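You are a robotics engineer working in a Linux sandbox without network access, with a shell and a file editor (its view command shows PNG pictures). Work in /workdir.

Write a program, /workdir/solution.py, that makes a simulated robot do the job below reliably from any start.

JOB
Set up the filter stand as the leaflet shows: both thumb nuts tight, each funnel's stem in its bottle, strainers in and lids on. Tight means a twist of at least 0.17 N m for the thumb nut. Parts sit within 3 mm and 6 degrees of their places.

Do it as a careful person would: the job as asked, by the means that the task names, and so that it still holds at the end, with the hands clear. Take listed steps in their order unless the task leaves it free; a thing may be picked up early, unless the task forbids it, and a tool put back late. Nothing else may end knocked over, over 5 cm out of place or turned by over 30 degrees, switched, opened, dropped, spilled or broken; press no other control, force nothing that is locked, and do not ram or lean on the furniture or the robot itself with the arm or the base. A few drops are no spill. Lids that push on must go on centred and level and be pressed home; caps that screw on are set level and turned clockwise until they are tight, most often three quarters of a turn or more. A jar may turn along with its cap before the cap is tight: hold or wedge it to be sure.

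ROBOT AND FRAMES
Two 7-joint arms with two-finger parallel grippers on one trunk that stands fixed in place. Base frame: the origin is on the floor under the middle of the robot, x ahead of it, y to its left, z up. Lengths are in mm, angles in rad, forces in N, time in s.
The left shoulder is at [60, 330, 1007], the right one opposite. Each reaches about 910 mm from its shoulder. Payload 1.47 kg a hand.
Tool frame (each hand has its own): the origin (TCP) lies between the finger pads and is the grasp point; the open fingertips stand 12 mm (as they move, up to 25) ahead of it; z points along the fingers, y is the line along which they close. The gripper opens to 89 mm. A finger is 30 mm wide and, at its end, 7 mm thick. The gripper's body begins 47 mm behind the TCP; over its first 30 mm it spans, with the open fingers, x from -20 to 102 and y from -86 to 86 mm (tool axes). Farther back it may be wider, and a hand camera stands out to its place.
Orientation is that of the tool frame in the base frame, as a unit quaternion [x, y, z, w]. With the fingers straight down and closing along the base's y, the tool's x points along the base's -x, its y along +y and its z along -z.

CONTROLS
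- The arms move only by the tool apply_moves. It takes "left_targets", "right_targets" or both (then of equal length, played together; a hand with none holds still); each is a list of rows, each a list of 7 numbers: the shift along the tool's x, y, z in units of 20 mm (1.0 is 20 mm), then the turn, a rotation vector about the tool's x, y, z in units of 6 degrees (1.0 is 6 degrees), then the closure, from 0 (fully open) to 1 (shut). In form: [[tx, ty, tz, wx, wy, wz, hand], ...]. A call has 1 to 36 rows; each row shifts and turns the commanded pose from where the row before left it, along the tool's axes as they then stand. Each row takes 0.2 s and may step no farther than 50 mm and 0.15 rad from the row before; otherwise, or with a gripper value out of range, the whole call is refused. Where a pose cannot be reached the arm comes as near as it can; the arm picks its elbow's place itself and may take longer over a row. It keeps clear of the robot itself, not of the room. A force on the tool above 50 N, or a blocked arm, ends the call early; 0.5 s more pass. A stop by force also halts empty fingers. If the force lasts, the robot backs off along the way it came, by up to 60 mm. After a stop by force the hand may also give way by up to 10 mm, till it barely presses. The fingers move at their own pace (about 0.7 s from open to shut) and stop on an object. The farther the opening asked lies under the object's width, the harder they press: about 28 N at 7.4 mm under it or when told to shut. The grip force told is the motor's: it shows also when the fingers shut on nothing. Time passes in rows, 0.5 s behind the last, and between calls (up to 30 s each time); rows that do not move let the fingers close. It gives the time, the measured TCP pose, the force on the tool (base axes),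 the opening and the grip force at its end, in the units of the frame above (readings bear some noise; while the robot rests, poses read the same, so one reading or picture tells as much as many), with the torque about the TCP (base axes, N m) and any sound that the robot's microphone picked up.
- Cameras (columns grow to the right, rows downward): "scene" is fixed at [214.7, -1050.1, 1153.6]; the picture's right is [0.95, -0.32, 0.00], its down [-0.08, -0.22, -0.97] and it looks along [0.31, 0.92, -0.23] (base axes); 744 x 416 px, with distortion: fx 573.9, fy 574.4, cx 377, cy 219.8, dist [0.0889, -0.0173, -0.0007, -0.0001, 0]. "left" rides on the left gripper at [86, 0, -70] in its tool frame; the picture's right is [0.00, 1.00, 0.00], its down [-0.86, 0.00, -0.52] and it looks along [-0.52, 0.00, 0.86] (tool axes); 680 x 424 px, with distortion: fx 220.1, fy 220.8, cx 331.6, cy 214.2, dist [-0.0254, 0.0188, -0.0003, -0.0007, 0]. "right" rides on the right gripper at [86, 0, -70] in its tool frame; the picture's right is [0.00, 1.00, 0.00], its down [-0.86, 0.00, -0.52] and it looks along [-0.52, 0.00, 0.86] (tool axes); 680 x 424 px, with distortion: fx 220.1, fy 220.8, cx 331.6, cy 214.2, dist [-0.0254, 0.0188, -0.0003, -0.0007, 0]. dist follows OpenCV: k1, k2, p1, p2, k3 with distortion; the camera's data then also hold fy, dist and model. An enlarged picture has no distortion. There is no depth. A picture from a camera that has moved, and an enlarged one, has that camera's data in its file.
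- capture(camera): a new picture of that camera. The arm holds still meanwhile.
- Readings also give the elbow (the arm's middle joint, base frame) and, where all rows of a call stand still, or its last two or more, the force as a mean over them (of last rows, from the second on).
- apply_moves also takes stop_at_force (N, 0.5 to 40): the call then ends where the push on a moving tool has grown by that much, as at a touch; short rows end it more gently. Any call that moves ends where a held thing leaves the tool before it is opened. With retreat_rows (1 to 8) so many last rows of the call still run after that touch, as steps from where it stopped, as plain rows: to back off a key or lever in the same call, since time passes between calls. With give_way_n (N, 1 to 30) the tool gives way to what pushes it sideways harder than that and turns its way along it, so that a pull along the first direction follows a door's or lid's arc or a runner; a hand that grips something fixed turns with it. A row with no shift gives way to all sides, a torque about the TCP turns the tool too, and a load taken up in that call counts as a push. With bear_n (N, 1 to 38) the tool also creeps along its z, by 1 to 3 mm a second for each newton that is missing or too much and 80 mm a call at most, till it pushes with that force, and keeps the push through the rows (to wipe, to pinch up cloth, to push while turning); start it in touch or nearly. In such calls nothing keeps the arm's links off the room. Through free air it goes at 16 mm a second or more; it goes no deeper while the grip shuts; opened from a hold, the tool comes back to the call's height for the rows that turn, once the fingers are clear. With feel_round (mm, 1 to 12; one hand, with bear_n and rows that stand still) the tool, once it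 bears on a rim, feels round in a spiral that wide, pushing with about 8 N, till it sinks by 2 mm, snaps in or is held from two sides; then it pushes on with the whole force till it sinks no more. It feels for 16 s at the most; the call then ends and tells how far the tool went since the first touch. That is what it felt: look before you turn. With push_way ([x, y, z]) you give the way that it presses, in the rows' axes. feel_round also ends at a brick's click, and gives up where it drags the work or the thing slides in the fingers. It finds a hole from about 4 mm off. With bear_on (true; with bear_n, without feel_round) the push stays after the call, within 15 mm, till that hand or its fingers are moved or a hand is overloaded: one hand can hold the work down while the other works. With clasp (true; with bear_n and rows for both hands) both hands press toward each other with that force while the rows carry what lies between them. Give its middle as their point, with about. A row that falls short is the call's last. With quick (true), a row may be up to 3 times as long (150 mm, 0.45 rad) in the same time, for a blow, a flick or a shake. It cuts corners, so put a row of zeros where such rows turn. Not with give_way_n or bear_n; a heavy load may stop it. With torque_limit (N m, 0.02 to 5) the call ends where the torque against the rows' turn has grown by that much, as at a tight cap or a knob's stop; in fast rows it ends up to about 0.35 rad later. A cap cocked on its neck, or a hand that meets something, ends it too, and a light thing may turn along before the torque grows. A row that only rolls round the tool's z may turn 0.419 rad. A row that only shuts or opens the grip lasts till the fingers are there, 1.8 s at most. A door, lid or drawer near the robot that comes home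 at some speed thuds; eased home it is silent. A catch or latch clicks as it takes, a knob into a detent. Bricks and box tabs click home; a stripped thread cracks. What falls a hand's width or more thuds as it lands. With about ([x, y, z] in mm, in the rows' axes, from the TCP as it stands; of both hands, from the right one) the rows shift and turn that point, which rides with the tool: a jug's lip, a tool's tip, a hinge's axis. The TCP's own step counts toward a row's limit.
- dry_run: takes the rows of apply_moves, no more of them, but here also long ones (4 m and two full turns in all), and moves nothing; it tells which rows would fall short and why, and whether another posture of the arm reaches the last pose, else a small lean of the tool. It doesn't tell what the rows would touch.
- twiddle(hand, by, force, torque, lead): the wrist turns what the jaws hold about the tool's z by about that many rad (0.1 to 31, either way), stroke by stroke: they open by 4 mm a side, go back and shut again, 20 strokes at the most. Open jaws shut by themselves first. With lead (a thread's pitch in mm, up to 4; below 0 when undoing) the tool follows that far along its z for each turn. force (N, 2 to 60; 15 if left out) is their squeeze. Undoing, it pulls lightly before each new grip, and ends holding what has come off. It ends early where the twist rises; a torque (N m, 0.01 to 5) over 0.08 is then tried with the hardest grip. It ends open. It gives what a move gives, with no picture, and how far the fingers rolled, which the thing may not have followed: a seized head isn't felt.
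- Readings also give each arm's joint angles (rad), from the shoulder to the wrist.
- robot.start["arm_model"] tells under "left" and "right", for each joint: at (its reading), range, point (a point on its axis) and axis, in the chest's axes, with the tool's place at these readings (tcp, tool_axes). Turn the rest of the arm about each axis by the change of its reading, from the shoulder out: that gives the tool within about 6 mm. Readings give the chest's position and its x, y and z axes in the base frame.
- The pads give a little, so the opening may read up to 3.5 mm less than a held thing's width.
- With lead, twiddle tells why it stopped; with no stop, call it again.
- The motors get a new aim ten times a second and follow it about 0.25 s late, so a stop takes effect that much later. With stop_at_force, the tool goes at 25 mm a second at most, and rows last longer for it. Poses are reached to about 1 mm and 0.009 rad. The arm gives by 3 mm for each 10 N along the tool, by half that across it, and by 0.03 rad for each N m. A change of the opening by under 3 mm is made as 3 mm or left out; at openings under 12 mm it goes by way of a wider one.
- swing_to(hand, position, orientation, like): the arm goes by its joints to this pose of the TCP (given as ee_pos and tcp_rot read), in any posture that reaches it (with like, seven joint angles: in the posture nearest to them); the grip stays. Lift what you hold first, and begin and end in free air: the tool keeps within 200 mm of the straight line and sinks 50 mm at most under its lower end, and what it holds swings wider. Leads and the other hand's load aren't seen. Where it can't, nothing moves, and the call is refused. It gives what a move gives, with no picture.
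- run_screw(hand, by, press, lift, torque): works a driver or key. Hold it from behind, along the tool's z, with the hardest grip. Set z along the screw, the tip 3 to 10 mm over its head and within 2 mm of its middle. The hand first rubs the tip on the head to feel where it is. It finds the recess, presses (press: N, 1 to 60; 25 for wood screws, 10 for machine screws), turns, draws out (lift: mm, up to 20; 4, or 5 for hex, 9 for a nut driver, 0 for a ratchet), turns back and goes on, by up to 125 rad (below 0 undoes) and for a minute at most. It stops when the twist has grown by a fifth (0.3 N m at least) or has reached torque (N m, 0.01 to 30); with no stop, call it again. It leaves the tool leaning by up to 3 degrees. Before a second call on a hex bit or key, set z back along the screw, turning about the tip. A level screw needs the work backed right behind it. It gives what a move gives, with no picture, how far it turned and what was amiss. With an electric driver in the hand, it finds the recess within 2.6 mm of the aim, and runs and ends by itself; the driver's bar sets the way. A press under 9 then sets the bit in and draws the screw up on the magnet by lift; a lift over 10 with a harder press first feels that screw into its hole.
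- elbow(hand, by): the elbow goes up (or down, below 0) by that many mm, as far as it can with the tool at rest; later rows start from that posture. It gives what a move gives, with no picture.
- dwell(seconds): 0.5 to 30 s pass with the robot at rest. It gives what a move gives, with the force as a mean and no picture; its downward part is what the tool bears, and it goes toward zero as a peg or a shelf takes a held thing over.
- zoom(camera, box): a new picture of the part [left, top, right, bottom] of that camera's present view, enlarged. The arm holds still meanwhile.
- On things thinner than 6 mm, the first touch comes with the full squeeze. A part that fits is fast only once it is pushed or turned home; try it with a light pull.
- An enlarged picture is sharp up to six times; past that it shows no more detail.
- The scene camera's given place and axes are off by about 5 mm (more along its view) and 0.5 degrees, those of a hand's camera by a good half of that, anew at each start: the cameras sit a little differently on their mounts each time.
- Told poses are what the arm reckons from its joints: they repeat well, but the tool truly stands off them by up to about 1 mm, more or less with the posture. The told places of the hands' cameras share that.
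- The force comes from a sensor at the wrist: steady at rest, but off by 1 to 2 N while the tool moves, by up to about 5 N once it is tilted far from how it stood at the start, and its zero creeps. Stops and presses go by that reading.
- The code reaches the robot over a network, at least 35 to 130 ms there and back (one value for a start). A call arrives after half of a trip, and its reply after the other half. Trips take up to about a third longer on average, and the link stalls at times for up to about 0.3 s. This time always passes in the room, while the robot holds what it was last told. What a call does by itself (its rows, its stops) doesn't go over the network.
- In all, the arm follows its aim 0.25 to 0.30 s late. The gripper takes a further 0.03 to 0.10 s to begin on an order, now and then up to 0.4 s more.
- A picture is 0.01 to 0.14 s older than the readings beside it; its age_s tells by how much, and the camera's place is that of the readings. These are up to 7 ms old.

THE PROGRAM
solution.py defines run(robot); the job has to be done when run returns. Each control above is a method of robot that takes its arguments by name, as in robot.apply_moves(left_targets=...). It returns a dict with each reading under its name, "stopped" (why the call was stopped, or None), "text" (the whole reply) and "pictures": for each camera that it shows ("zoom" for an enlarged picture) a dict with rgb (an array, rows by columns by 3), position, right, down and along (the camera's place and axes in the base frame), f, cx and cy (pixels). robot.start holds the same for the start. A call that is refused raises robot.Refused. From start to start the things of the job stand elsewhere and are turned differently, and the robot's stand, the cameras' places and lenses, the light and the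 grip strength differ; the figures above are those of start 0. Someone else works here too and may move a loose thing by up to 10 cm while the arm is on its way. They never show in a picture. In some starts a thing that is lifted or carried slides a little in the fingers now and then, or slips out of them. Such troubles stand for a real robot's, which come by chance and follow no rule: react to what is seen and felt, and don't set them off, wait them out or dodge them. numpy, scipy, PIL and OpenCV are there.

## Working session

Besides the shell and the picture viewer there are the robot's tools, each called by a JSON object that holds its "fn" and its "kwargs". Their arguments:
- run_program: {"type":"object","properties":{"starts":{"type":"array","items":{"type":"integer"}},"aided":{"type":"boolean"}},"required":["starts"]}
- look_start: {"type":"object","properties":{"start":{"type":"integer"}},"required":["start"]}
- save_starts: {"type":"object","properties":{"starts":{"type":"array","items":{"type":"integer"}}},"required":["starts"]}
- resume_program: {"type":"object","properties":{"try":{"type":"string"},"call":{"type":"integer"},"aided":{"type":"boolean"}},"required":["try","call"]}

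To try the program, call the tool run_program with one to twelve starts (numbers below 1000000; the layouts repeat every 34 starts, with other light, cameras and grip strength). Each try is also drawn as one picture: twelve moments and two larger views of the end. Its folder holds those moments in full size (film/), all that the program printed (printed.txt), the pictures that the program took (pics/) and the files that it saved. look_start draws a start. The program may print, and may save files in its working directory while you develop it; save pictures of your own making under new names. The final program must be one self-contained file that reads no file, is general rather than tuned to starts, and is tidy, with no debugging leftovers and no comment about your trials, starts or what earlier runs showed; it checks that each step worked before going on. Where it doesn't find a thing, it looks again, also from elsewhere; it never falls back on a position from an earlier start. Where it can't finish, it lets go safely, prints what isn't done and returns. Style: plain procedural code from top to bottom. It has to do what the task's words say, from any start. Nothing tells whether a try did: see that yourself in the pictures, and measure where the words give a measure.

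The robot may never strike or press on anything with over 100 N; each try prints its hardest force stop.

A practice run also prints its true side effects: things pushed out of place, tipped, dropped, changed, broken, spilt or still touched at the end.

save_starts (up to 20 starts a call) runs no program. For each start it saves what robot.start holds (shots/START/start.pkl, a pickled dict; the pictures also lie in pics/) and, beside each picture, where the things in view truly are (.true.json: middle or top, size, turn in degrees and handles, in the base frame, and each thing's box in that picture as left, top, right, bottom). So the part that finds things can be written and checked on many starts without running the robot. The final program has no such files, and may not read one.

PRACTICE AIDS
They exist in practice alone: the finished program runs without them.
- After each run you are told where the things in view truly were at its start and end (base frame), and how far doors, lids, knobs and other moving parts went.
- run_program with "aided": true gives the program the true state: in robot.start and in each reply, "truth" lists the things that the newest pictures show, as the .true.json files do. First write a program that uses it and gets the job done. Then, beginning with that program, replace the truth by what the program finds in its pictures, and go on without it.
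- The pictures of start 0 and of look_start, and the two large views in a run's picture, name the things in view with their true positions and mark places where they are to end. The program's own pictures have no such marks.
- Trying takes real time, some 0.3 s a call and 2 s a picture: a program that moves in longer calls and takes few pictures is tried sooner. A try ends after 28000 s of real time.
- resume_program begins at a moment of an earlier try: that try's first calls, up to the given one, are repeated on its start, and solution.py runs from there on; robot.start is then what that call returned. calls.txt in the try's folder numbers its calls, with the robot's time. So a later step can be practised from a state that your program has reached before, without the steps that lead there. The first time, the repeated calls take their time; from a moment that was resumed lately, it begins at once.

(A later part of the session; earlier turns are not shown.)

```bash
cd /workdir && wc -l src/*.py && cat build.sh && cat src/10_head.py src/20_shapes.py src/30_fit.py
```

```text
   19 src/10_head.py
  181 src/20_shapes.py
  152 src/30_fit.py
  221 src/40_arm.py
  212 src/50_plan.py
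   42 src/60_look.py
  167 src/65_find.py
   50 src/70_survey.py
  261 src/80_job.py
   30 src/90_run.py
 1335 total
#!/bin/bash
# build.sh            -> final ; build.sh dev [extra.py] -> with dev wrapper
cd /workdir
if [ -z "$1" ]; then cat src/[1-9]*.py > solution.py; else cat src/[1-9]*.py dev.py $2 > solution.py; fi
python3 -m py_compile solution.py && wc -l solution.py
"""Sets up the filter stand in the leaflet's order: bottles, posts, bridge, nuts, funnels, strainers, lids.

Lengths are in mm, angles in rad. A pose is a 4 x 4 matrix; a part's own frame has its origin
under the middle of its foot and z up.
"""
import functools
import itertools
from types import SimpleNamespace

import cv2
import numpy as np
from scipy import ndimage, optimize
from scipy.spatial.transform import Rotation

DEG = np.pi / 180
UP = np.array([0.0, 0.0, 1.0])
HANDS = ("left", "right")
TABLE = 740.0


# ---------------------------------------------------------------- poses

def frame(position=(0, 0, 0), turn=(0, 0, 0)):
    pose = np.eye(4)
    pose[:3, :3] = Rotation.from_rotvec(np.array(turn, float)).as_matrix()
    pose[:3, 3] = position
    return pose


def upright(x, y, z, yaw=0.0):
    return frame((x, y, z), (0, 0, yaw))


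def inverse(pose):
    return np.linalg.inv(pose)


def carry(pose, points):
    return np.asarray(points, float) @ pose[:3, :3].T + pose[:3, 3]


def shifted(pose, shift):
    return frame(shift) @ pose


def turned(pose, turn, point):
    return frame(point, turn) @ frame(-np.asarray(point, float)) @ pose


def turn_of(pose):
    return Rotation.from_matrix(pose[:3, :3]).as_rotvec()


def yaw_of(pose):
    return np.arctan2(pose[1, 0], pose[0, 0])


def lean_of(pose):
    return np.arccos(np.clip(pose[2, 2], -1, 1))


def wrap(angle, period=2 * np.pi):
    return (angle + period / 2) % period - period / 2


def norm(vectors):
    return np.linalg.norm(vectors, axis=-1)


# ---------------------------------------------------------------- shapes of the parts

def lathe(levels, x=0.0, y=0.0, solid=True):
    """A round body or hole; levels are (z, radius)."""
    z, radius = np.array(levels, float).T
    return SimpleNamespace(round=True, z=z, a=radius, b=radius, at=np.array([x, y, 0.0]), solid=solid)


def prism(levels, x=0.0, y=0.0, solid=True):
    """A four-sided body or hole; levels are (z, half length, half width)."""
    z, a, b = np.array(levels, float).T
    return SimpleNamespace(round=False, z=z, a=a, b=b, at=np.array([x, y, 0.0]), solid=solid)


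POST_X, BOTTLE_X = 88.0, 36.0
SHAPES = {
    "base": [prism([(0, 108, 48), (24, 108, 48)])]
    + [lathe([(18, 24.6), (23, 24.6), (24, 25.6)], s * BOTTLE_X, solid=False) for s in (-1, 1)]
    + [prism([(6, 7.2, 7.2), (23, 7.2, 7.2), (24, 8.2, 8.2)], s * POST_X, solid=False) for s in (-1, 1)],
    "bridge": [prism([(0, 106, 29), (12, 106, 29)])]
    + [lathe([(0, 23.2), (11, 23.2), (12, 24.2)], s * BOTTLE_X, solid=False) for s in (-1, 1)]
    + [lathe([(0, 4.7), (11, 4.7), (12, 5.7)], s * POST_X, solid=False) for s in (-1, 1)],
    "bottle": [lathe([(0, 24), (64, 24), (78, 11.3), (92, 11.3)]), lathe([(78, 9.3), (92, 9.3)], solid=False)],
    "post": [prism([(0, 7, 7), (146.5, 7, 7)]), lathe([(146.5, 4), (169, 4), (170, 3)])],
    "nut": [lathe([(0, 12.2), (13, 12.2)]), lathe([(0, 4.2), (13, 4.2)], solid=False)],
    "funnel": [lathe([(0, 3.5), (34, 3.7), (64, 22.7), (68, 22.7)]), lathe([(68, 27), (82, 27)]),
               lathe([(36, 2), (68, 22), (68.1, 24), (82, 24)], solid=False)],
    "strainer": [lathe([(0, 2), (30, 19)]), lathe([(30, 23), (38, 23)]), lathe([(38, 27), (51, 27)]),
                 lathe([(3, 1.5), (32, 19.5), (38, 19.5)], solid=False), lathe([(38, 23.2), (51, 23.2)], solid=False)],
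    "lid": [lathe([(0, 23), (6, 23)]), lathe([(6, 27), (9.5, 27)]), lathe([(9.5, 7), (27, 7)])],
    "block": [prism([(0, 55, 45), (26, 55, 45)])],
    "rack": [prism([(0, 78, 78), (78, 78, 78)])]
    + [lathe([(72, 23.5), (78, 23.5)], 40 * s, 40 * t, solid=False) for s in (-1, 1) for t in (-1, 1)],
}

# The edges of one fully open finger that stand out against the table, in the tool frame.
FINGER_EDGES = np.array([[(-10, 44.4, 10.15), (10, 44.4, 10.15)], [(-14.5, 44.4, -8), (-14.5, 44.4, 7)],
                         [(14.1, 47.4, 11.13), (14.1, 50.4, 11.13)], [(16, 51.3, 0), (16, 51.3, 9)]])


def height_of(kind):
    return max(body.z[-1] for body in SHAPES[kind])


def depth_in(body, points):
    """About how deep the points lie in a body; below zero outside of it."""
    x, y, z = np.moveaxis(points - body.at, -1, 0)
    a, b = np.interp(z, body.z, body.a), np.interp(z, body.z, body.b)
    side = a - np.hypot(x, y) if body.round else np.minimum(a - abs(x), b - abs(y))
    beyond = 0 if body.solid else 1.0
    return np.minimum(side, np.minimum(z - body.z[0], body.z[-1] - z) + beyond)


def hidden(kind, points, eye):
    """Which points (in a part's frame) that part hides from the eye."""
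    way = eye - points
    way /= norm(way)[:, None]
    samples = points[:, None] + way[:, None] * (0.6 * 1.13 ** np.arange(48))[:, None]
    inside = np.zeros(samples.shape[:2], bool)
    for body in SHAPES[kind]:
        if body.solid:
            inside |= depth_in(body, samples) > 0.12
        else:
            inside &= depth_in(body, samples) < -0.12
    return inside.any(axis=1)


def outline(kind, eye, spacing):
    """Points and directions of the edges that a part shows to an eye given in its frame."""
    points, ways = [], []

    def line(p, q):
        count = max(1, int(norm(q - p) / spacing))
        if norm(q - p) > 2:
            points.append(p + np.outer((np.arange(count) + 0.5) / count, q - p))
            ways.append(np.tile((q - p) / norm(q - p), (count, 1)))

    if kind == "fingers":
        for ends in np.vstack([FINGER_EDGES, FINGER_EDGES * (1, -1, 1)]):
            line(*ends)
        return np.vstack(points), np.vstack(ways)
    for body in SHAPES[kind]:
        if body.round:
            offset = eye - body.at
            for z, radius in zip(body.z, body.a):
                angle = np.linspace(0, 2 * np.pi, max(10, int(2 * np.pi * radius / spacing)), endpoint=False)
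                points.append(body.at + np.c_[radius * np.cos(angle), radius * np.sin(angle), z + 0 * angle])
                ways.append(np.c_[-np.sin(angle), np.cos(angle), 0 * angle])
            for i in range(len(body.z) - 1 if body.solid else 0):
                slope = (body.a[i + 1] - body.a[i]) / (body.z[i + 1] - body.z[i])
                cosine = (body.a[i] + slope * (offset[2] - body.z[i])) / (norm(offset[:2]) + 1e-6)
                for sign in (-1, 1) if abs(cosine) < 1 else ():
                    angle = np.arctan2(offset[1], offset[0]) + sign * np.arccos(cosine)
                    line(*[body.at + (body.a[j] * np.cos(angle), body.a[j] * np.sin(angle), body.z[j])
                           for j in (i, i + 1)])
        else:
            corners = [[body.at + (s * a, t * b, z) for s, t in ((1, 1), (-1, 1), (-1, -1), (1, -1))]
                       for z, a, b in zip(body.z, body.a, body.b)]
            for i, k in itertools.product(range(len(corners)), range(4)):
                line(corners[i][k - 1], corners[i][k])
                if i:
                    line(corners[i - 1][k], corners[i][k])
    points, ways = np.vstack(points), np.vstack(ways)
    seen = ~hidden(kind, points, eye)
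    return points[seen], ways[seen]


def tip_reach(width):
    """How far the fingertips stand ahead of the TCP at this opening."""
    return np.sqrt(55.0 ** 2 - (width / 2 - 9.0) ** 2) - 30.0


def hand_boxes(width):
    """The gripper as boxes (low corner, high corner) in the tool frame."""
    tip, half = tip_reach(width), width / 2
    boxes = [((-38, -62, -200), (38, 62, -62)), ((60, -24, -105), (104, 24, -55))]
    for sign in (-1, 1):
        for x, inner, outer, back, front in ((15, 0, 8, 22, 0), (15, 0, 13, 42, 22), (14, 2, 28, 62, 40),
                                             (16, -half + 10, 40, 95, 58)):
            y = sorted((sign * (half + inner), sign * (half + outer)))
            boxes.append(((-x, y[0], tip - back), (x, y[1], tip - front)))
    return np.array(boxes, float)


def behind_boxes(boxes, points, eye):
    way = (points - eye)[:, None]
    way = np.where(abs(way) < 1e-9, 1e-9, way)
    low, high = (boxes[:, 0] - eye) / way, (boxes[:, 1] - eye) / way
    enter, leave = np.minimum(low, high).max(axis=2), np.maximum(low, high).min(axis=2)
    return ((enter < leave) & (enter < 1) & (leave > 0)).any(axis=1)


# ---------------------------------------------------------------- fitting shapes to pictures

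def project(view, points):
    """Pixels and depths of points of the room."""
    local = carry(inverse(view.pose), points)
    depth = local[..., 2]
    x, y = np.moveaxis(local[..., :2] / np.maximum(depth, 1.0)[..., None], -1, 0)
    k1, k2, p1, p2, k3 = view.dist
    r2 = np.minimum(x * x + y * y, 4.0)
    gain = 1 + r2 * (k1 + r2 * (k2 + r2 * k3))
    u = x * gain + 2 * p1 * x * y + p2 * (r2 + 2 * x * x)
    v = y * gain + p1 * (r2 + 2 * y * y) + 2 * p2 * x * y
    pixels = np.stack([view.fx * u + view.cx, view.fy * v + view.cy], axis=-1)
    return np.where(depth[..., None] > 10, pixels, -1e4), depth


def sample(image, pixels):
    return cv2.remap(image, pixels.astype(np.float32), None, cv2.INTER_LINEAR)


def make_view(picture, correction, tool=None, width=0.0):
    told = np.eye(4)
    told[:3] = np.c_[picture["right"], picture["down"], picture["along"], picture["position"]]
    told[:3, :3] = Rotation.from_matrix(told[:3, :3]).as_matrix()
    return SimpleNamespace(told=told, pose=told @ correction, tool=tool, width=width, rgb=picture["rgb"],
                           fx=picture["f"], fy=picture.get("fy", picture["f"]), cx=picture["cx"], cy=picture["cy"],
                           dist=picture.get("dist", (0, 0, 0, 0, 0)), slopes=None, tint=None)


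def slopes_of(view):
    """The picture's colour slopes along its columns and rows, and the slope that mere grain gives."""
    if view.slopes is None:
        smooth = cv2.GaussianBlur(view.rgb.astype(np.float32), (0, 0), 1.0)
        light = cv2.blur(smooth.mean(axis=2), (31, 31))[..., None] + 40
        du, dv = (cv2.Scharr(smooth, cv2.CV_32F, i, 1 - i) / (32 * light) for i in (1, 0))
        view.slopes = du, dv, max(0.004, 3 * np.percentile(norm(du[::3, ::3]), 40))
    return view.slopes


def in_sight(view, points, others=()):
    """Which points the picture shows, neither behind the gripper nor behind one of the other parts."""
    pixels, _ = project(view, points)
    size = np.array(view.rgb.shape[1::-1])
    seen = ((pixels > 3) & (pixels < size - 4)).all(axis=1)
    eye = view.pose[:3, 3]
    if view.tool is not None:
        local = inverse(view.tool)
        seen &= ~behind_boxes(np.delete(hand_boxes(view.width), 1, axis=0), carry(local, points), carry(local, eye))
    for other in others:
        local = inverse(other.pose)
        if seen.any():
            seen[seen] = ~hidden(other.kind, carry(local, points[seen]), carry(local, eye))
    return seen


def find_edges(view, kind, pose, reach, others, spacing):
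    """For each visible point of a part's outline: the picture's edges within reach across it.

    Gives the points, the direction in the room in which each is measured, the edges' offsets (mm),
    their weights and the size of a pixel there; None if the part is out of sight.
    """
    points, ways = outline(kind, carry(inverse(pose), view.pose[:3, 3]), spacing)
    points, ways = carry(pose, points), ways @ pose[:3, :3].T
    across = np.cross(ways, points - view.pose[:3, 3])
    seen = in_sight(view, points, others) & (norm(across) > 0.15 * norm(points - view.pose[:3, 3]))
    if seen.sum() < 8:
        return None
    points, ways, across = points[seen], ways[seen], across[seen] / norm(across[seen])[:, None]
    pixels, _ = project(view, points)
    along = project(view, points + 0.1 * ways)[0] - pixels
    along /= norm(along)[:, None]
    normal = along[:, ::-1] * (1, -1)
    scale = ((project(view, points + 0.1 * across)[0] - pixels) * normal).sum(axis=1) * 10
    normal, scale = normal * np.sign(scale)[:, None], abs(scale)
    count = int(min(120, reach * np.median(scale))) + 4
    steps = np.arange(-count, count + 1)
    du, dv, grain = slopes_of(view)
    line = pixels[:, None] + steps[:, None] * normal[:, None]
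    gu, gv = [sum(sample(d, line + t * along[:, None]) for t in (-1.5, 0, 1.5)) / 3 for d in (du, dv)]
    strength = norm(gu * normal[:, None, :1] + gv * normal[:, None, 1:])
    askew = norm(gu * along[:, None, :1] + gv * along[:, None, 1:])
    before, here, after = strength[:, :-2], strength[:, 1:-1], strength[:, 2:]
    weight = here ** 2 / (here ** 2 + grain ** 2 + 6 * askew[:, 1:-1] ** 2) * (0.6 + 0.4 * here / (here + 6 * grain))
    weight *= (here > before) & (here >= after)
    offset = steps[1:-1] + 0.5 * (before - after) / np.minimum(before - 2 * here + after, -1e-9)
    best = np.argsort(-weight, axis=1)[:, :int(5 + reach)]
    weight, offset = np.take_along_axis(weight, best, 1), np.take_along_axis(offset, best, 1)
    return points, across, np.where(weight > 0, offset, 0) / scale[:, None], weight, 1 / scale


def agreement(moves, offset, weight, width):
    """How well each outline point, moved across by so much, lies on an edge of the picture."""
    return weight * np.exp(-0.5 * ((offset - moves[..., None]) / width[:, None]) ** 2)


def fit(kind, pose, views, freedom, others=(), pivot=None, spacing=2.0):
    """The pose near the given one at which a part's outline lies best on the pictures' edges.

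    freedom has a row (shift, turn) for each way in which the part may be off, as long as it may be off.
    Gives the pose, the share of the visible outline that lies on edges, and that outline's length.
    """
    freedom = np.array(freedom, float)
    pivot = carry(pose, (0, 0, height_of(kind))) if pivot is None else pivot
    random = np.random.default_rng(0)
    start, total, score, length = pose, np.zeros(len(freedom)), 0.0, 0.0
    size = np.mean(norm(carry(pose, outline(kind, np.array([90.0, 0, 400]), 6)[0]) - pivot))
    reach = (norm(freedom[:, :3]) + 1.3 * size * norm(freedom[:, 3:])).max() * 1.3
    for stage, widths in enumerate(((1.0, 0.7), (0.6, 0.4), (0.3, 0.25, 0.2))):
        found = [find_edges(view, kind, pose, (reach, 3.0, 1.5)[stage], others, spacing * (1.5, 1, 1)[stage])
                 for view in views]
        found = [edges for edges in found if edges is not None]
        if not found:
            return start, 0.0, 0.0
        columns = min(edges[2].shape[1] for edges in found)
        points, across, pixel = (np.concatenate([edges[i] for edges in found]) for i in (0, 1, 4))
        offset, weight = (np.vstack([edges[i][:, :columns] for edges in found]) for i in (2, 3))
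        centre = pivot + total @ freedom[:, :3]
        effect = np.c_[across, np.cross(points - centre, across)] @ freedom.T
        trials = np.zeros((1, len(freedom)))
        if stage == 0:
            trials = np.vstack([trials, random.uniform(-1, 1, (400 * len(freedom), len(freedom)))])
            trials[1::2] *= 0.5
            blur = np.hypot(max(0.8, reach / 10), 0.6 * pixel)
            grid = np.linspace(-reach * 1.5, reach * 1.5, 121)
            table = agreement(np.tile(grid[:, None], (1, len(points))), offset, weight, blur).max(axis=2)
            index = np.clip(np.rint((trials @ effect.T - grid[0]) / (grid[1] - grid[0])), 0, 120).astype(int)
            trials = trials[np.argsort(-table[index, np.arange(len(points))].sum(axis=1))[:10]]
        elif stage == 1:
            nudge = 1.0 / np.maximum(abs(effect).mean(axis=0) * 1.5, 1.0)
            trials = np.vstack([trials, np.diag(nudge), -np.diag(nudge)])
        for width in np.repeat(widths, 3):
            blur = np.hypot(width, 0.5 * pixel)
            match = agreement(trials @ effect.T, offset, weight, blur)
            pull = match / (match.sum(axis=2, keepdims=True) + 0.1) * weight / blur[:, None] ** 2
            stiffness = np.einsum("ni,tn,nj->tij", effect, pull.sum(axis=2), effect, optimize=True)
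            force = (pull * offset).sum(axis=2) @ effect - 4 * total
            trials = np.linalg.solve(stiffness + 4 * np.eye(len(freedom)), force[..., None])[..., 0]
        scores = agreement(trials @ effect.T, offset, weight, blur).max(axis=2).mean(axis=1)
        step = trials[scores.argmax()] @ freedom
        total = total + trials[scores.argmax()]
        pose = shifted(turned(pose, step[3:], centre), step[:3])
        score, length = scores.max(), len(points) * spacing
    return pose, score, length


def free(x=0.0, y=0.0, z=0.0, roll=0.0, pitch=0.0, yaw=0.0, axes=np.eye(4)):
    """Rows of freedom for fit: shifts (mm) along and turns (degrees) about the axes of a pose."""
    rows = np.diag([x, y, z, roll * DEG, pitch * DEG, yaw * DEG])
    rows = rows[rows.any(axis=1)]
    return np.c_[rows[:, :3] @ axes[:3, :3].T, rows[:, 3:] @ axes[:3, :3].T]
```

```bash
cd /workdir && cat src/40_arm.py src/50_plan.py
```

```text
# ---------------------------------------------------------------- the arms

class Trouble(Exception):
    """A step did not work."""


state = SimpleNamespace()


def call(control, **arguments):
    reply = getattr(state.robot, control)(**arguments)
    if "left_ee_pos" in reply:
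        state.reading = reply
    return reply


def tool_of(hand):
    pose = frame(state.reading[hand + "_ee_pos"])
    pose[:3, :3] = Rotation.from_quat(state.reading[hand + "_tcp_rot"]).as_matrix()
    return pose


def width_of(hand):
    return state.reading[hand + "_gripper_width"]


def force_of(hand):
    return np.array(state.reading[hand + "_force"])


def joints_of(hand):
    return np.array(state.reading[hand + "_joint angles"])


def tool_pose(position, heading, tilt=0.0):
    """Fingers down, the camera on the side of the heading, and the fingers leaning that way by tilt."""
    return frame(position, (0, 0, heading)) @ np.diag([1.0, -1.0, -1.0, 1.0]) @ frame(turn=(0, tilt, 0))


def heading_of(tool):
    return np.arctan2(tool[0, 1], -tool[1, 1])


def shoulder(hand):
    return state.chest + state.model[hand]["point"][0]


def bearing(hand, point):
    x, y, _ = point - shoulder(hand)
    return np.arctan2(y, x)


def forward(hand, joints):
    """The tool's pose, the joints' axes and a point on each."""
    model = state.model[hand]
    axes, points = np.array(model["axis"]), np.array(model["point"])
    turns = Rotation.from_rotvec(axes * (joints - model["at"])[:, None]).as_matrix()
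    turn, shift = np.eye(3), state.chest
    for i in range(7):
        own_shift = points[i] - turns[i] @ points[i]
        axes[i], points[i] = turn @ axes[i], turn @ points[i] + shift
        turn, shift = turn @ turns[i], shift + turn @ own_shift
    pose = np.eye(4)
    pose[:3, :3], pose[:3, 3] = turn @ np.array(model["tool_axes"]).T, turn @ model["tcp"] + shift
    return pose, axes, points


def follow(hand, joints, goal, rounds=2, twist=None):
    """Joint angles for a pose by least change, as the arm finds them, or with the upper arm rolled to twist."""
    for _ in range(rounds):
        pose, axes, points = forward(hand, joints)
        effect = np.vstack([np.cross(axes, pose[:3, 3] - points).T / 300, axes.T])
        error = np.r_[(goal[:3, 3] - pose[:3, 3]) / 300, turn_of(goal @ inverse(pose))]
        if twist is not None:
            effect, error = np.vstack([effect, np.eye(7)[2]]), np.r_[error, twist - joints[2]]
        step = effect.T @ np.linalg.solve(effect @ effect.T + 1e-4 * np.eye(len(error)), error)
        joints = joints + step / max(1.0, abs(step).max() / 0.4)
    return joints


def twist_for(hand, joints):
    """The upper arm's roll that keeps the elbow up, and the left one off the side wall."""
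    return -np.clip(joints[1], -0.5, 0.5) if hand == "left" else 0.0


def elbow_of(hand, joints):
    return forward(hand, joints)[2][3]


def posture(hand, goal):
    """The wanted joint angles at a pose."""
    mirror = -1 if hand == "left" else 1
    azimuth = bearing(hand, goal[:3, 3])
    seed = np.array([mirror * azimuth, 0.4, 0, 1.5, 0, 1.0, -mirror * wrap(heading_of(goal) - azimuth)])
    level = follow(hand, seed, goal, 10, twist=0.0)
    return follow(hand, level, goal, 3, twist=twist_for(hand, level))


def in_range(hand, joints):
    low, high = np.array(state.model[hand]["range"]).T
    return ((joints > low + 0.1) & (joints < high - 0.1)).all()


def comfortable(hand, joints, goal):
    """Whether these joint angles reach the pose well inside their ranges and away from singular postures."""
    return (norm(forward(hand, joints)[0][:3, 3] - goal[:3, 3]) < 3 and 0.47 < joints[3] < 2.9 and joints[5] > 0.17
            and in_range(hand, joints))


def stretch(hand, tool):
    """How far the wrist is from the shoulder; the arm spans 635 at the most."""
    way = tool[:3, 3] - 247 * tool[:3, 2] - shoulder(hand)
    along = way @ tool[:3, 2]
    return np.hypot(along, norm(way - along * tool[:3, 2]) - 76)


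def within_reach(hand, tool, limit=625.0):
    """The pose, drawn level toward the shoulder as far as the arm's length asks."""
    for _ in range(4):
        azimuth = bearing(hand, tool[:3, 3])
        excess = max(0.0, stretch(hand, tool) - limit)
        tool = shifted(tool, -excess * np.array([np.cos(azimuth), np.sin(azimuth), 0]))
    return tool


def between(hand, start, goal, step=40.0, turn=0.14, wrist=None):
    """Poses from start to goal; the wrist rolls the way that its range allows."""
    azimuths = [bearing(hand, pose[:3, 3]) for pose in (start, goal)]
    first = wrap(heading_of(start) - azimuths[0])
    if wrist is not None:
        first = wrist + wrap(first - wrist)
    headings = [azimuths[0] + first, azimuths[1] + wrap(heading_of(goal) - azimuths[1])]
    if abs(wrap(headings[1] - headings[0])) < 0.2:
        headings[1] = headings[0] + wrap(headings[1] - headings[0])
    leans = [inverse(tool_pose(pose[:3, 3], heading)) @ pose for pose, heading in zip((start, goal), headings)]
    change, roll = turn_of(inverse(leans[0]) @ leans[1]), headings[1] - headings[0]
    shift = goal[:3, 3] - start[:3, 3]
    count = int(np.ceil(max(norm(shift) / step, np.hypot(roll, norm(change)) / turn, 1)))
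    return [tool_pose(start[:3, 3] + t * shift, headings[0] + t * roll) @ leans[0] @ frame(turn=t * change)
            for t in np.arange(1, count + 1) / count]


def rows_for(start, poses, closure):
    steps = [inverse(a) @ b for a, b in zip([start] + poses, poses)]
    return [[*map(float, step[:3, 3] / 20), *map(float, turn_of(step) / (6 * DEG)), closure] for step in steps]


def steps_to(start, goal, step):
    """Poses along the straight line from start to the position of goal."""
    shift = (goal - start)[:3, 3]
    count = int(np.ceil(norm(shift) / step - 0.01))
    return [shifted(start, shift * (i + 1) / count) for i in range(count)]


def drive(hand, poses, **options):
    """Moves through the poses; tells why the move was stopped, or None.

    Rows go on from the commanded pose, of which state.aim keeps track.
    """
    rows = rows_for(state.aim[hand], poses, state.closure[hand])
    size = int(np.ceil(len(rows) / np.ceil(len(rows) / 36)))
    for i in range(0, len(rows), size):
        stopped = call("apply_moves", **{hand + "_targets": rows[i:i + size]}, **options)["stopped"]
        if stopped:
            break
    off = inverse(poses[-1]) @ tool_of(hand)
    share = 1.0 if stopped or norm(off[:3, 3]) > 7 else 0.0 if options else 0.4
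    state.aim[hand] = poses[-1] @ frame(share * off[:3, 3], share * turn_of(off))
    part = state.held[hand]
    if part and width_of(hand) < GRIPS[part.kind][0] - 5.5:
        part.pose, state.held[hand] = tool_of(hand) @ part.in_hand, None
        raise Trouble(f"the {part.kind} is out of the fingers")
    return stopped


def glide(hand, poses, **options):
    """Moves through poses at which nothing should be met."""
    if drive(hand, poses + poses[-1:], **options):
        raise Trouble(f"the {hand} hand met something: {state.reading['stopped']}")


def slide(hand, goal, step=30.0, **options):
    """Moves straight to a pose near by."""
    glide(hand, between(hand, state.aim[hand], goal, step, 0.1), **options)


def settle(hand, goal, point=(0, 0, 15), tolerance=0.5):
    """Moves to a pose near by and corrects until a point that rides with the tool is right above its place."""
    for _ in range(3):
        slide(hand, goal)
        if norm((carry(goal, point) - carry(tool_of(hand), point))[:2]) < tolerance:
            break


def closure_for(width):
    return float(np.clip(1 - width / 88.8, 0, 1))


def set_opening(hand, *widths):
    """Takes the fingers through these openings, a row for each."""
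    state.closure[hand] = closure_for(widths[-1])
    call("apply_moves", **{hand + "_targets": [[0.0] * 6 + [closure_for(width)] for width in widths]})


def swivel(hand):
    """Swings the elbow to its wanted place, in steps so short that the tool stays where it is."""
    tool, joints = tool_of(hand), joints_of(hand)
    place = dict(position=state.reading[hand + "_ee_pos"], orientation=state.reading[hand + "_tcp_rot"])
    wanted = twist_for(hand, follow(hand, joints, tool, 8, twist=0.0))
    for count in range(1, 6):
        stops = [follow(hand, joints, tool, 8, twist) for twist in np.linspace(joints[2], wanted, count + 1)]
        if all(norm((forward(hand, (a + b) / 2)[0] - tool)[:3, 3]) < 8 for a, b in zip(stops, stops[1:])):
            break
    for stop in itertools.takewhile(lambda angles: in_range(hand, angles), stops[1:]):
        try:
            call("swing_to", hand=hand, like=[float(angle) for angle in stop], **place)
        except state.robot.Refused:
            break
    state.aim[hand] = tool_of(hand)


# ---------------------------------------------------------------- keeping clear of things

def thing(kind, pose):
    return SimpleNamespace(kind=kind, pose=pose, home=pose, placed=False, failed=[])


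def box_points(low, high, spacing):
    axes = [np.linspace(a, b, int(np.ceil((b - a) / spacing)) + 1) for a, b in zip(low, high)]
    points = np.stack(np.meshgrid(*axes), axis=-1).reshape(-1, 3)
    return points[((points == low) | (points == high)).any(axis=1)]


def hand_points(width):
    return points_of_hand(round(width))


@functools.cache
def points_of_hand(width):
    return np.vstack([box_points(low, high, 8 if high[2] > -30 else 14) for low, high in hand_boxes(width)])


@functools.cache
def part_points(kind):
    points = []
    for body in SHAPES[kind]:
        for z in np.linspace(body.z[0], body.z[-1], int((body.z[-1] - body.z[0]) / 12) + 2) if body.solid else ():
            a, b = np.interp(z, body.z, body.a), np.interp(z, body.z, body.b)
            angle = np.arange(12) * np.pi / 6
            points.append(np.c_[a * np.cos(angle), a * np.sin(angle), z + 0 * angle] if body.round
                          else box_points(np.array([-a, -b, z]), np.array([a, b, z]), 12))
    return np.vstack(points)


def gap_to(item, points):
    """The least distance from the points to a thing, its holes taken as filled."""
    x, y, z = carry(inverse(item.pose), points).T
    gap = np.inf
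    for body in SHAPES[item.kind]:
        if body.solid:
            a, b = np.interp(z, body.z, body.a), np.interp(z, body.z, body.b)
            side = np.hypot(x, y) - a if body.round else np.maximum(abs(x) - a, abs(y) - b)
            beyond = np.maximum(body.z[0] - z, z - body.z[-1])
            gaps = np.where((side > 0) & (beyond > 0), np.hypot(side, beyond), np.maximum(side, beyond))
            gap = min(gap, gaps.min())
    return gap


def clearance(points, items):
    low, high = points.min(axis=0) - 140, points.max(axis=0) + 140
    near = [item for item in items if ((item.pose[:2, 3] > low[:2]) & (item.pose[:2, 3] < high[:2])).all()]
    points = points[points[:, 2] < TABLE + 260]
    return min([gap_to(item, points) for item in near if len(points)] + [100.0])


def wall_y():
    """The side wall, taken to stand as close beside the parts as it can."""
    return max([485.0] + [part.home[1, 3] + 100 for part in state.things])


def room_clearance(points, near):
    """The gap to the side wall and to the leaflet, which leans back from behind the parts."""
    leaflet = max([near[0] + 45] + [part.home[0, 3] + 45 for part in state.things])
    return min(wall_y() - points[:, 1].max(), (leaflet + 0.45 * (points[:, 2] - TABLE) - points[:, 0]).min())


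def route(hand, goal):
    """The lowest way to a pose that keeps the hand and its load above the things between: up, over and down."""
    start, held = state.aim[hand], state.held[hand]
    points = np.vstack([hand_points(width)[::3] for width in (width_of(hand), 88.8 * (1 - state.closure[hand]))])
    if held:
        points = np.vstack([hand_points(width_of(hand))[::3], carry(held.in_hand, part_points(held.kind))])
    items = [item for item in state.things if item is not held]
    wrist = joints_of(hand)[6] * (1 if hand == "left" else -1)
    ends = [clearance(carry(pose, points), items) for pose in (start, goal)]
    drop = max(pose[2, 3] - carry(pose, points)[:, 2].min() for pose in (start, goal))
    short = norm(goal[:2, 3] - start[:2, 3]) < 30 and norm(turn_of(inverse(start) @ goal)) < 0.3
    floor = min(start[2, 3], goal[2, 3]) if short else TABLE + (120 if state.surveyed else 230) + drop
    limit = max(628, stretch(hand, start), stretch(hand, goal))
    best = None
    for height in floor + np.arange(0, 200, 15):
        tops = [within_reach(hand, shifted(pose, max(0, height - pose[2, 3]) * UP), limit) for pose in (start, goal)]
        up, down = steps_to(start, tops[0], 30), steps_to(tops[1], goal, 30)
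        over = [within_reach(hand, pose, limit) for pose in between(hand, tops[0], tops[1], 30, wrist=wrist)]
        legs = (up, min(16, ends[0] - 2)), (over, min(16, min(ends) - 2) if short else 20), (down, min(16, ends[1] - 2))
        margin = min(clearance(carry(pose, points), items) - needed for poses, needed in legs for pose in poses)
        if best is None or margin > best[0] + 1:
            best = margin, up, over, down
        if margin >= 0:
            break
    if best[0] < -10:
        raise Trouble(f"no clear way for the {hand} hand")
    return best[1:]


def good_for(hand, poses):
    """Through how many of the poses the elbow stays near its wanted place and off the wall."""
    joints = joints_of(hand)
    for i, pose in enumerate(poses):
        joints = follow(hand, joints, pose)
        slack = 0.75 if i < len(poses) - 1 else 0.35 if hand == "left" else 0.55
        if (elbow_of(hand, joints)[1] > wall_y() - 145 or abs(joints[2] - twist_for(hand, joints)) > slack
                or not in_range(hand, joints)):
            return i
    return len(poses)


def travel(hand, goal):
    """Takes a hand to a pose in free air, with the other hand out of the way; sets the elbow right on the way."""
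    other = HANDS[1 - HANDS.index(hand)]
    if state.busy == other:
        park(other)
    state.busy = hand
    up, over, down = route(hand, goal)
    poses, done, earliest = up + over + down, 0, len(up)
    while done < len(poses):
        stop = done + good_for(hand, poses[done:])
        pause = stop < len(poses) and earliest <= len(up + over)
        stop = np.clip(stop, earliest, len(up + over)) if pause else len(poses)
        if stop > done:
            glide(hand, poses[done:stop])
        if pause:
            swivel(hand)
        done, earliest = stop, stop + 2


def park(hand):
    travel(hand, tool_pose((430, 300, 1100) if hand == "left" else (420, -470, 1100), 0.0))
    state.busy = None


# ---------------------------------------------------------------- choosing a grip

# The width across the grip, and the height of the fingertips on the part.
GRIPS = {"bottle": (48, 38), "post": (14, 108), "bridge": (58, 1.5), "nut": (24, 1.5), "funnel": (54, 69.5),
         "strainer": (54, 40), "lid": (14, 11.5)}

# How far a part goes down from where it enters until it sits.
ENTRY = {"bottle": 6, "post": 18, "bridge": 23.5, "nut": 11.5, "funnel": 68, "strainer": 38, "lid": 6}

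# The thread's pitch, and half of the turn that a leaning hand gives a nut in one stroke.
PITCH, STROKE = 1.25, 45 * DEG


def grip_on(kind, pose, heading, tilt, along=0.0):
    """The tool's pose when it holds a part that stands at this pose; heading is in the part's frame."""
    width, tips = GRIPS[kind]
    edge = -7.0 * min(1.0, tilt / (25 * DEG)) * (kind != "bridge")
    crossing = (along, 0, tips + (edge + 15) * np.sin(tilt))
    return pose @ tool_pose(crossing, heading, tilt) @ frame((-edge, 0, -tip_reach(width)))


def rise_over(kind):
    """How far the hand goes up from its grip until the fingertips are level with the part's top."""
    return height_of(kind) - GRIPS[kind][1]


def draw_out(part):
    """How far a part has to go straight up to be free of what it stands in."""
    foot = part.pose[None, :3, 3] + UP
    holders = [item for item in state.things if item is not part and gap_to(item, foot) < 3]
    return max([0] + [item.pose[2, 3] + height_of(item.kind) - part.pose[2, 3] for item in holders]) + 18


def grip_cost(hand, tool, tilt, opening, lift, items):
    """How awkward it is to work at this pose and up to lift above it; inf where it can't be done."""
    swing = abs(wrap(heading_of(tool) - bearing(hand, tool[:3, 3])))
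    reach = max(stretch(hand, tool), stretch(hand, shifted(tool, lift * UP)))
    if swing > (150 if tilt == 0 else 85) * DEG or reach > 633:
        return np.inf
    points = carry(tool, hand_points(opening))
    gap = clearance(np.vstack([points, points[points[:, 2] < tool[2, 3] + 70] + 25 * UP]), items)
    room = room_clearance(points, tool[:3, 3])
    if gap < 0.5 or room < -15:
        return np.inf
    return 20 / (gap + 1) + max(0, 25 - room) / 8 + max(0, reach - 600) / 15 + (swing / (150 * DEG)) ** 2 * 0.7


def grip_options(hand, part, goal, tilt, along):
    """The least awkward grips on a part where it stands, and those at its goal, each as (cost, tool pose)."""
    kind, width = part.kind, GRIPS[part.kind][0]
    items = [item for item in state.things if item is not part]
    around = [item for item in items if not (item.kind == "bridge" and item.placed)]
    picks, places = [], []
    for heading in np.arange(0, 360, {"post": 90, "bridge": 180, "nut": 30}.get(kind, 15)) * DEG:
        tool = grip_on(kind, part.pose, heading, tilt, along * np.cos(heading))
        lift = max(draw_out(part), rise_over(kind) + 8)
        picks.append((grip_cost(hand, tool, tilt, width + 16, lift, items), tool))
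        tool = grip_on(kind, goal, heading, tilt, along * np.cos(heading))
        places.append((grip_cost(hand, tool, tilt, width + 9, ENTRY[kind] + 6, around), tool))
    if kind == "nut" and tilt:
        middle = bearing(hand, goal[:3, 3]) - yaw_of(goal)
        tools = [grip_on(kind, goal, middle + side * STROKE, tilt) for side in (1, 0, -1)]
        places = [(2 + max(grip_cost(hand, tool, tilt, width + 9, ENTRY[kind] + 6, around) for tool in tools), tools[0])]
    return [sorted(grips, key=lambda grip: grip[0])[:4] for grips in (picks, places)]


def choose_grip(part, goal):
    """The hand, the tool's pose at the part and that at its goal with which the part is best moved."""
    best = (np.inf,)
    alongs = (0, -20, 20, -40, 40) if part.kind == "bridge" else (0,)
    for tilt, along, hand in itertools.product(np.arange(0, 60, 8) * DEG, alongs, HANDS):
        extra = tilt / (12 * DEG) + abs(along) / 20 + part.failed.count((hand, tilt, along)) * 3
        if extra < best[0]:
            picks, places = ([grip for grip in grips if grip[0] < np.inf
                              and comfortable(hand, posture(hand, grip[1]), grip[1])][:1]
                             for grips in grip_options(hand, part, goal, tilt, along))
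            if picks and places and picks[0][0] + places[0][0] + extra < best[0]:
                best = picks[0][0] + places[0][0] + extra, (hand, tilt, along), picks[0][1], places[0][1]
    if best[0] == np.inf:
        raise Trouble(f"no grip reaches the {part.kind} and its place")
    return best[1:]
```

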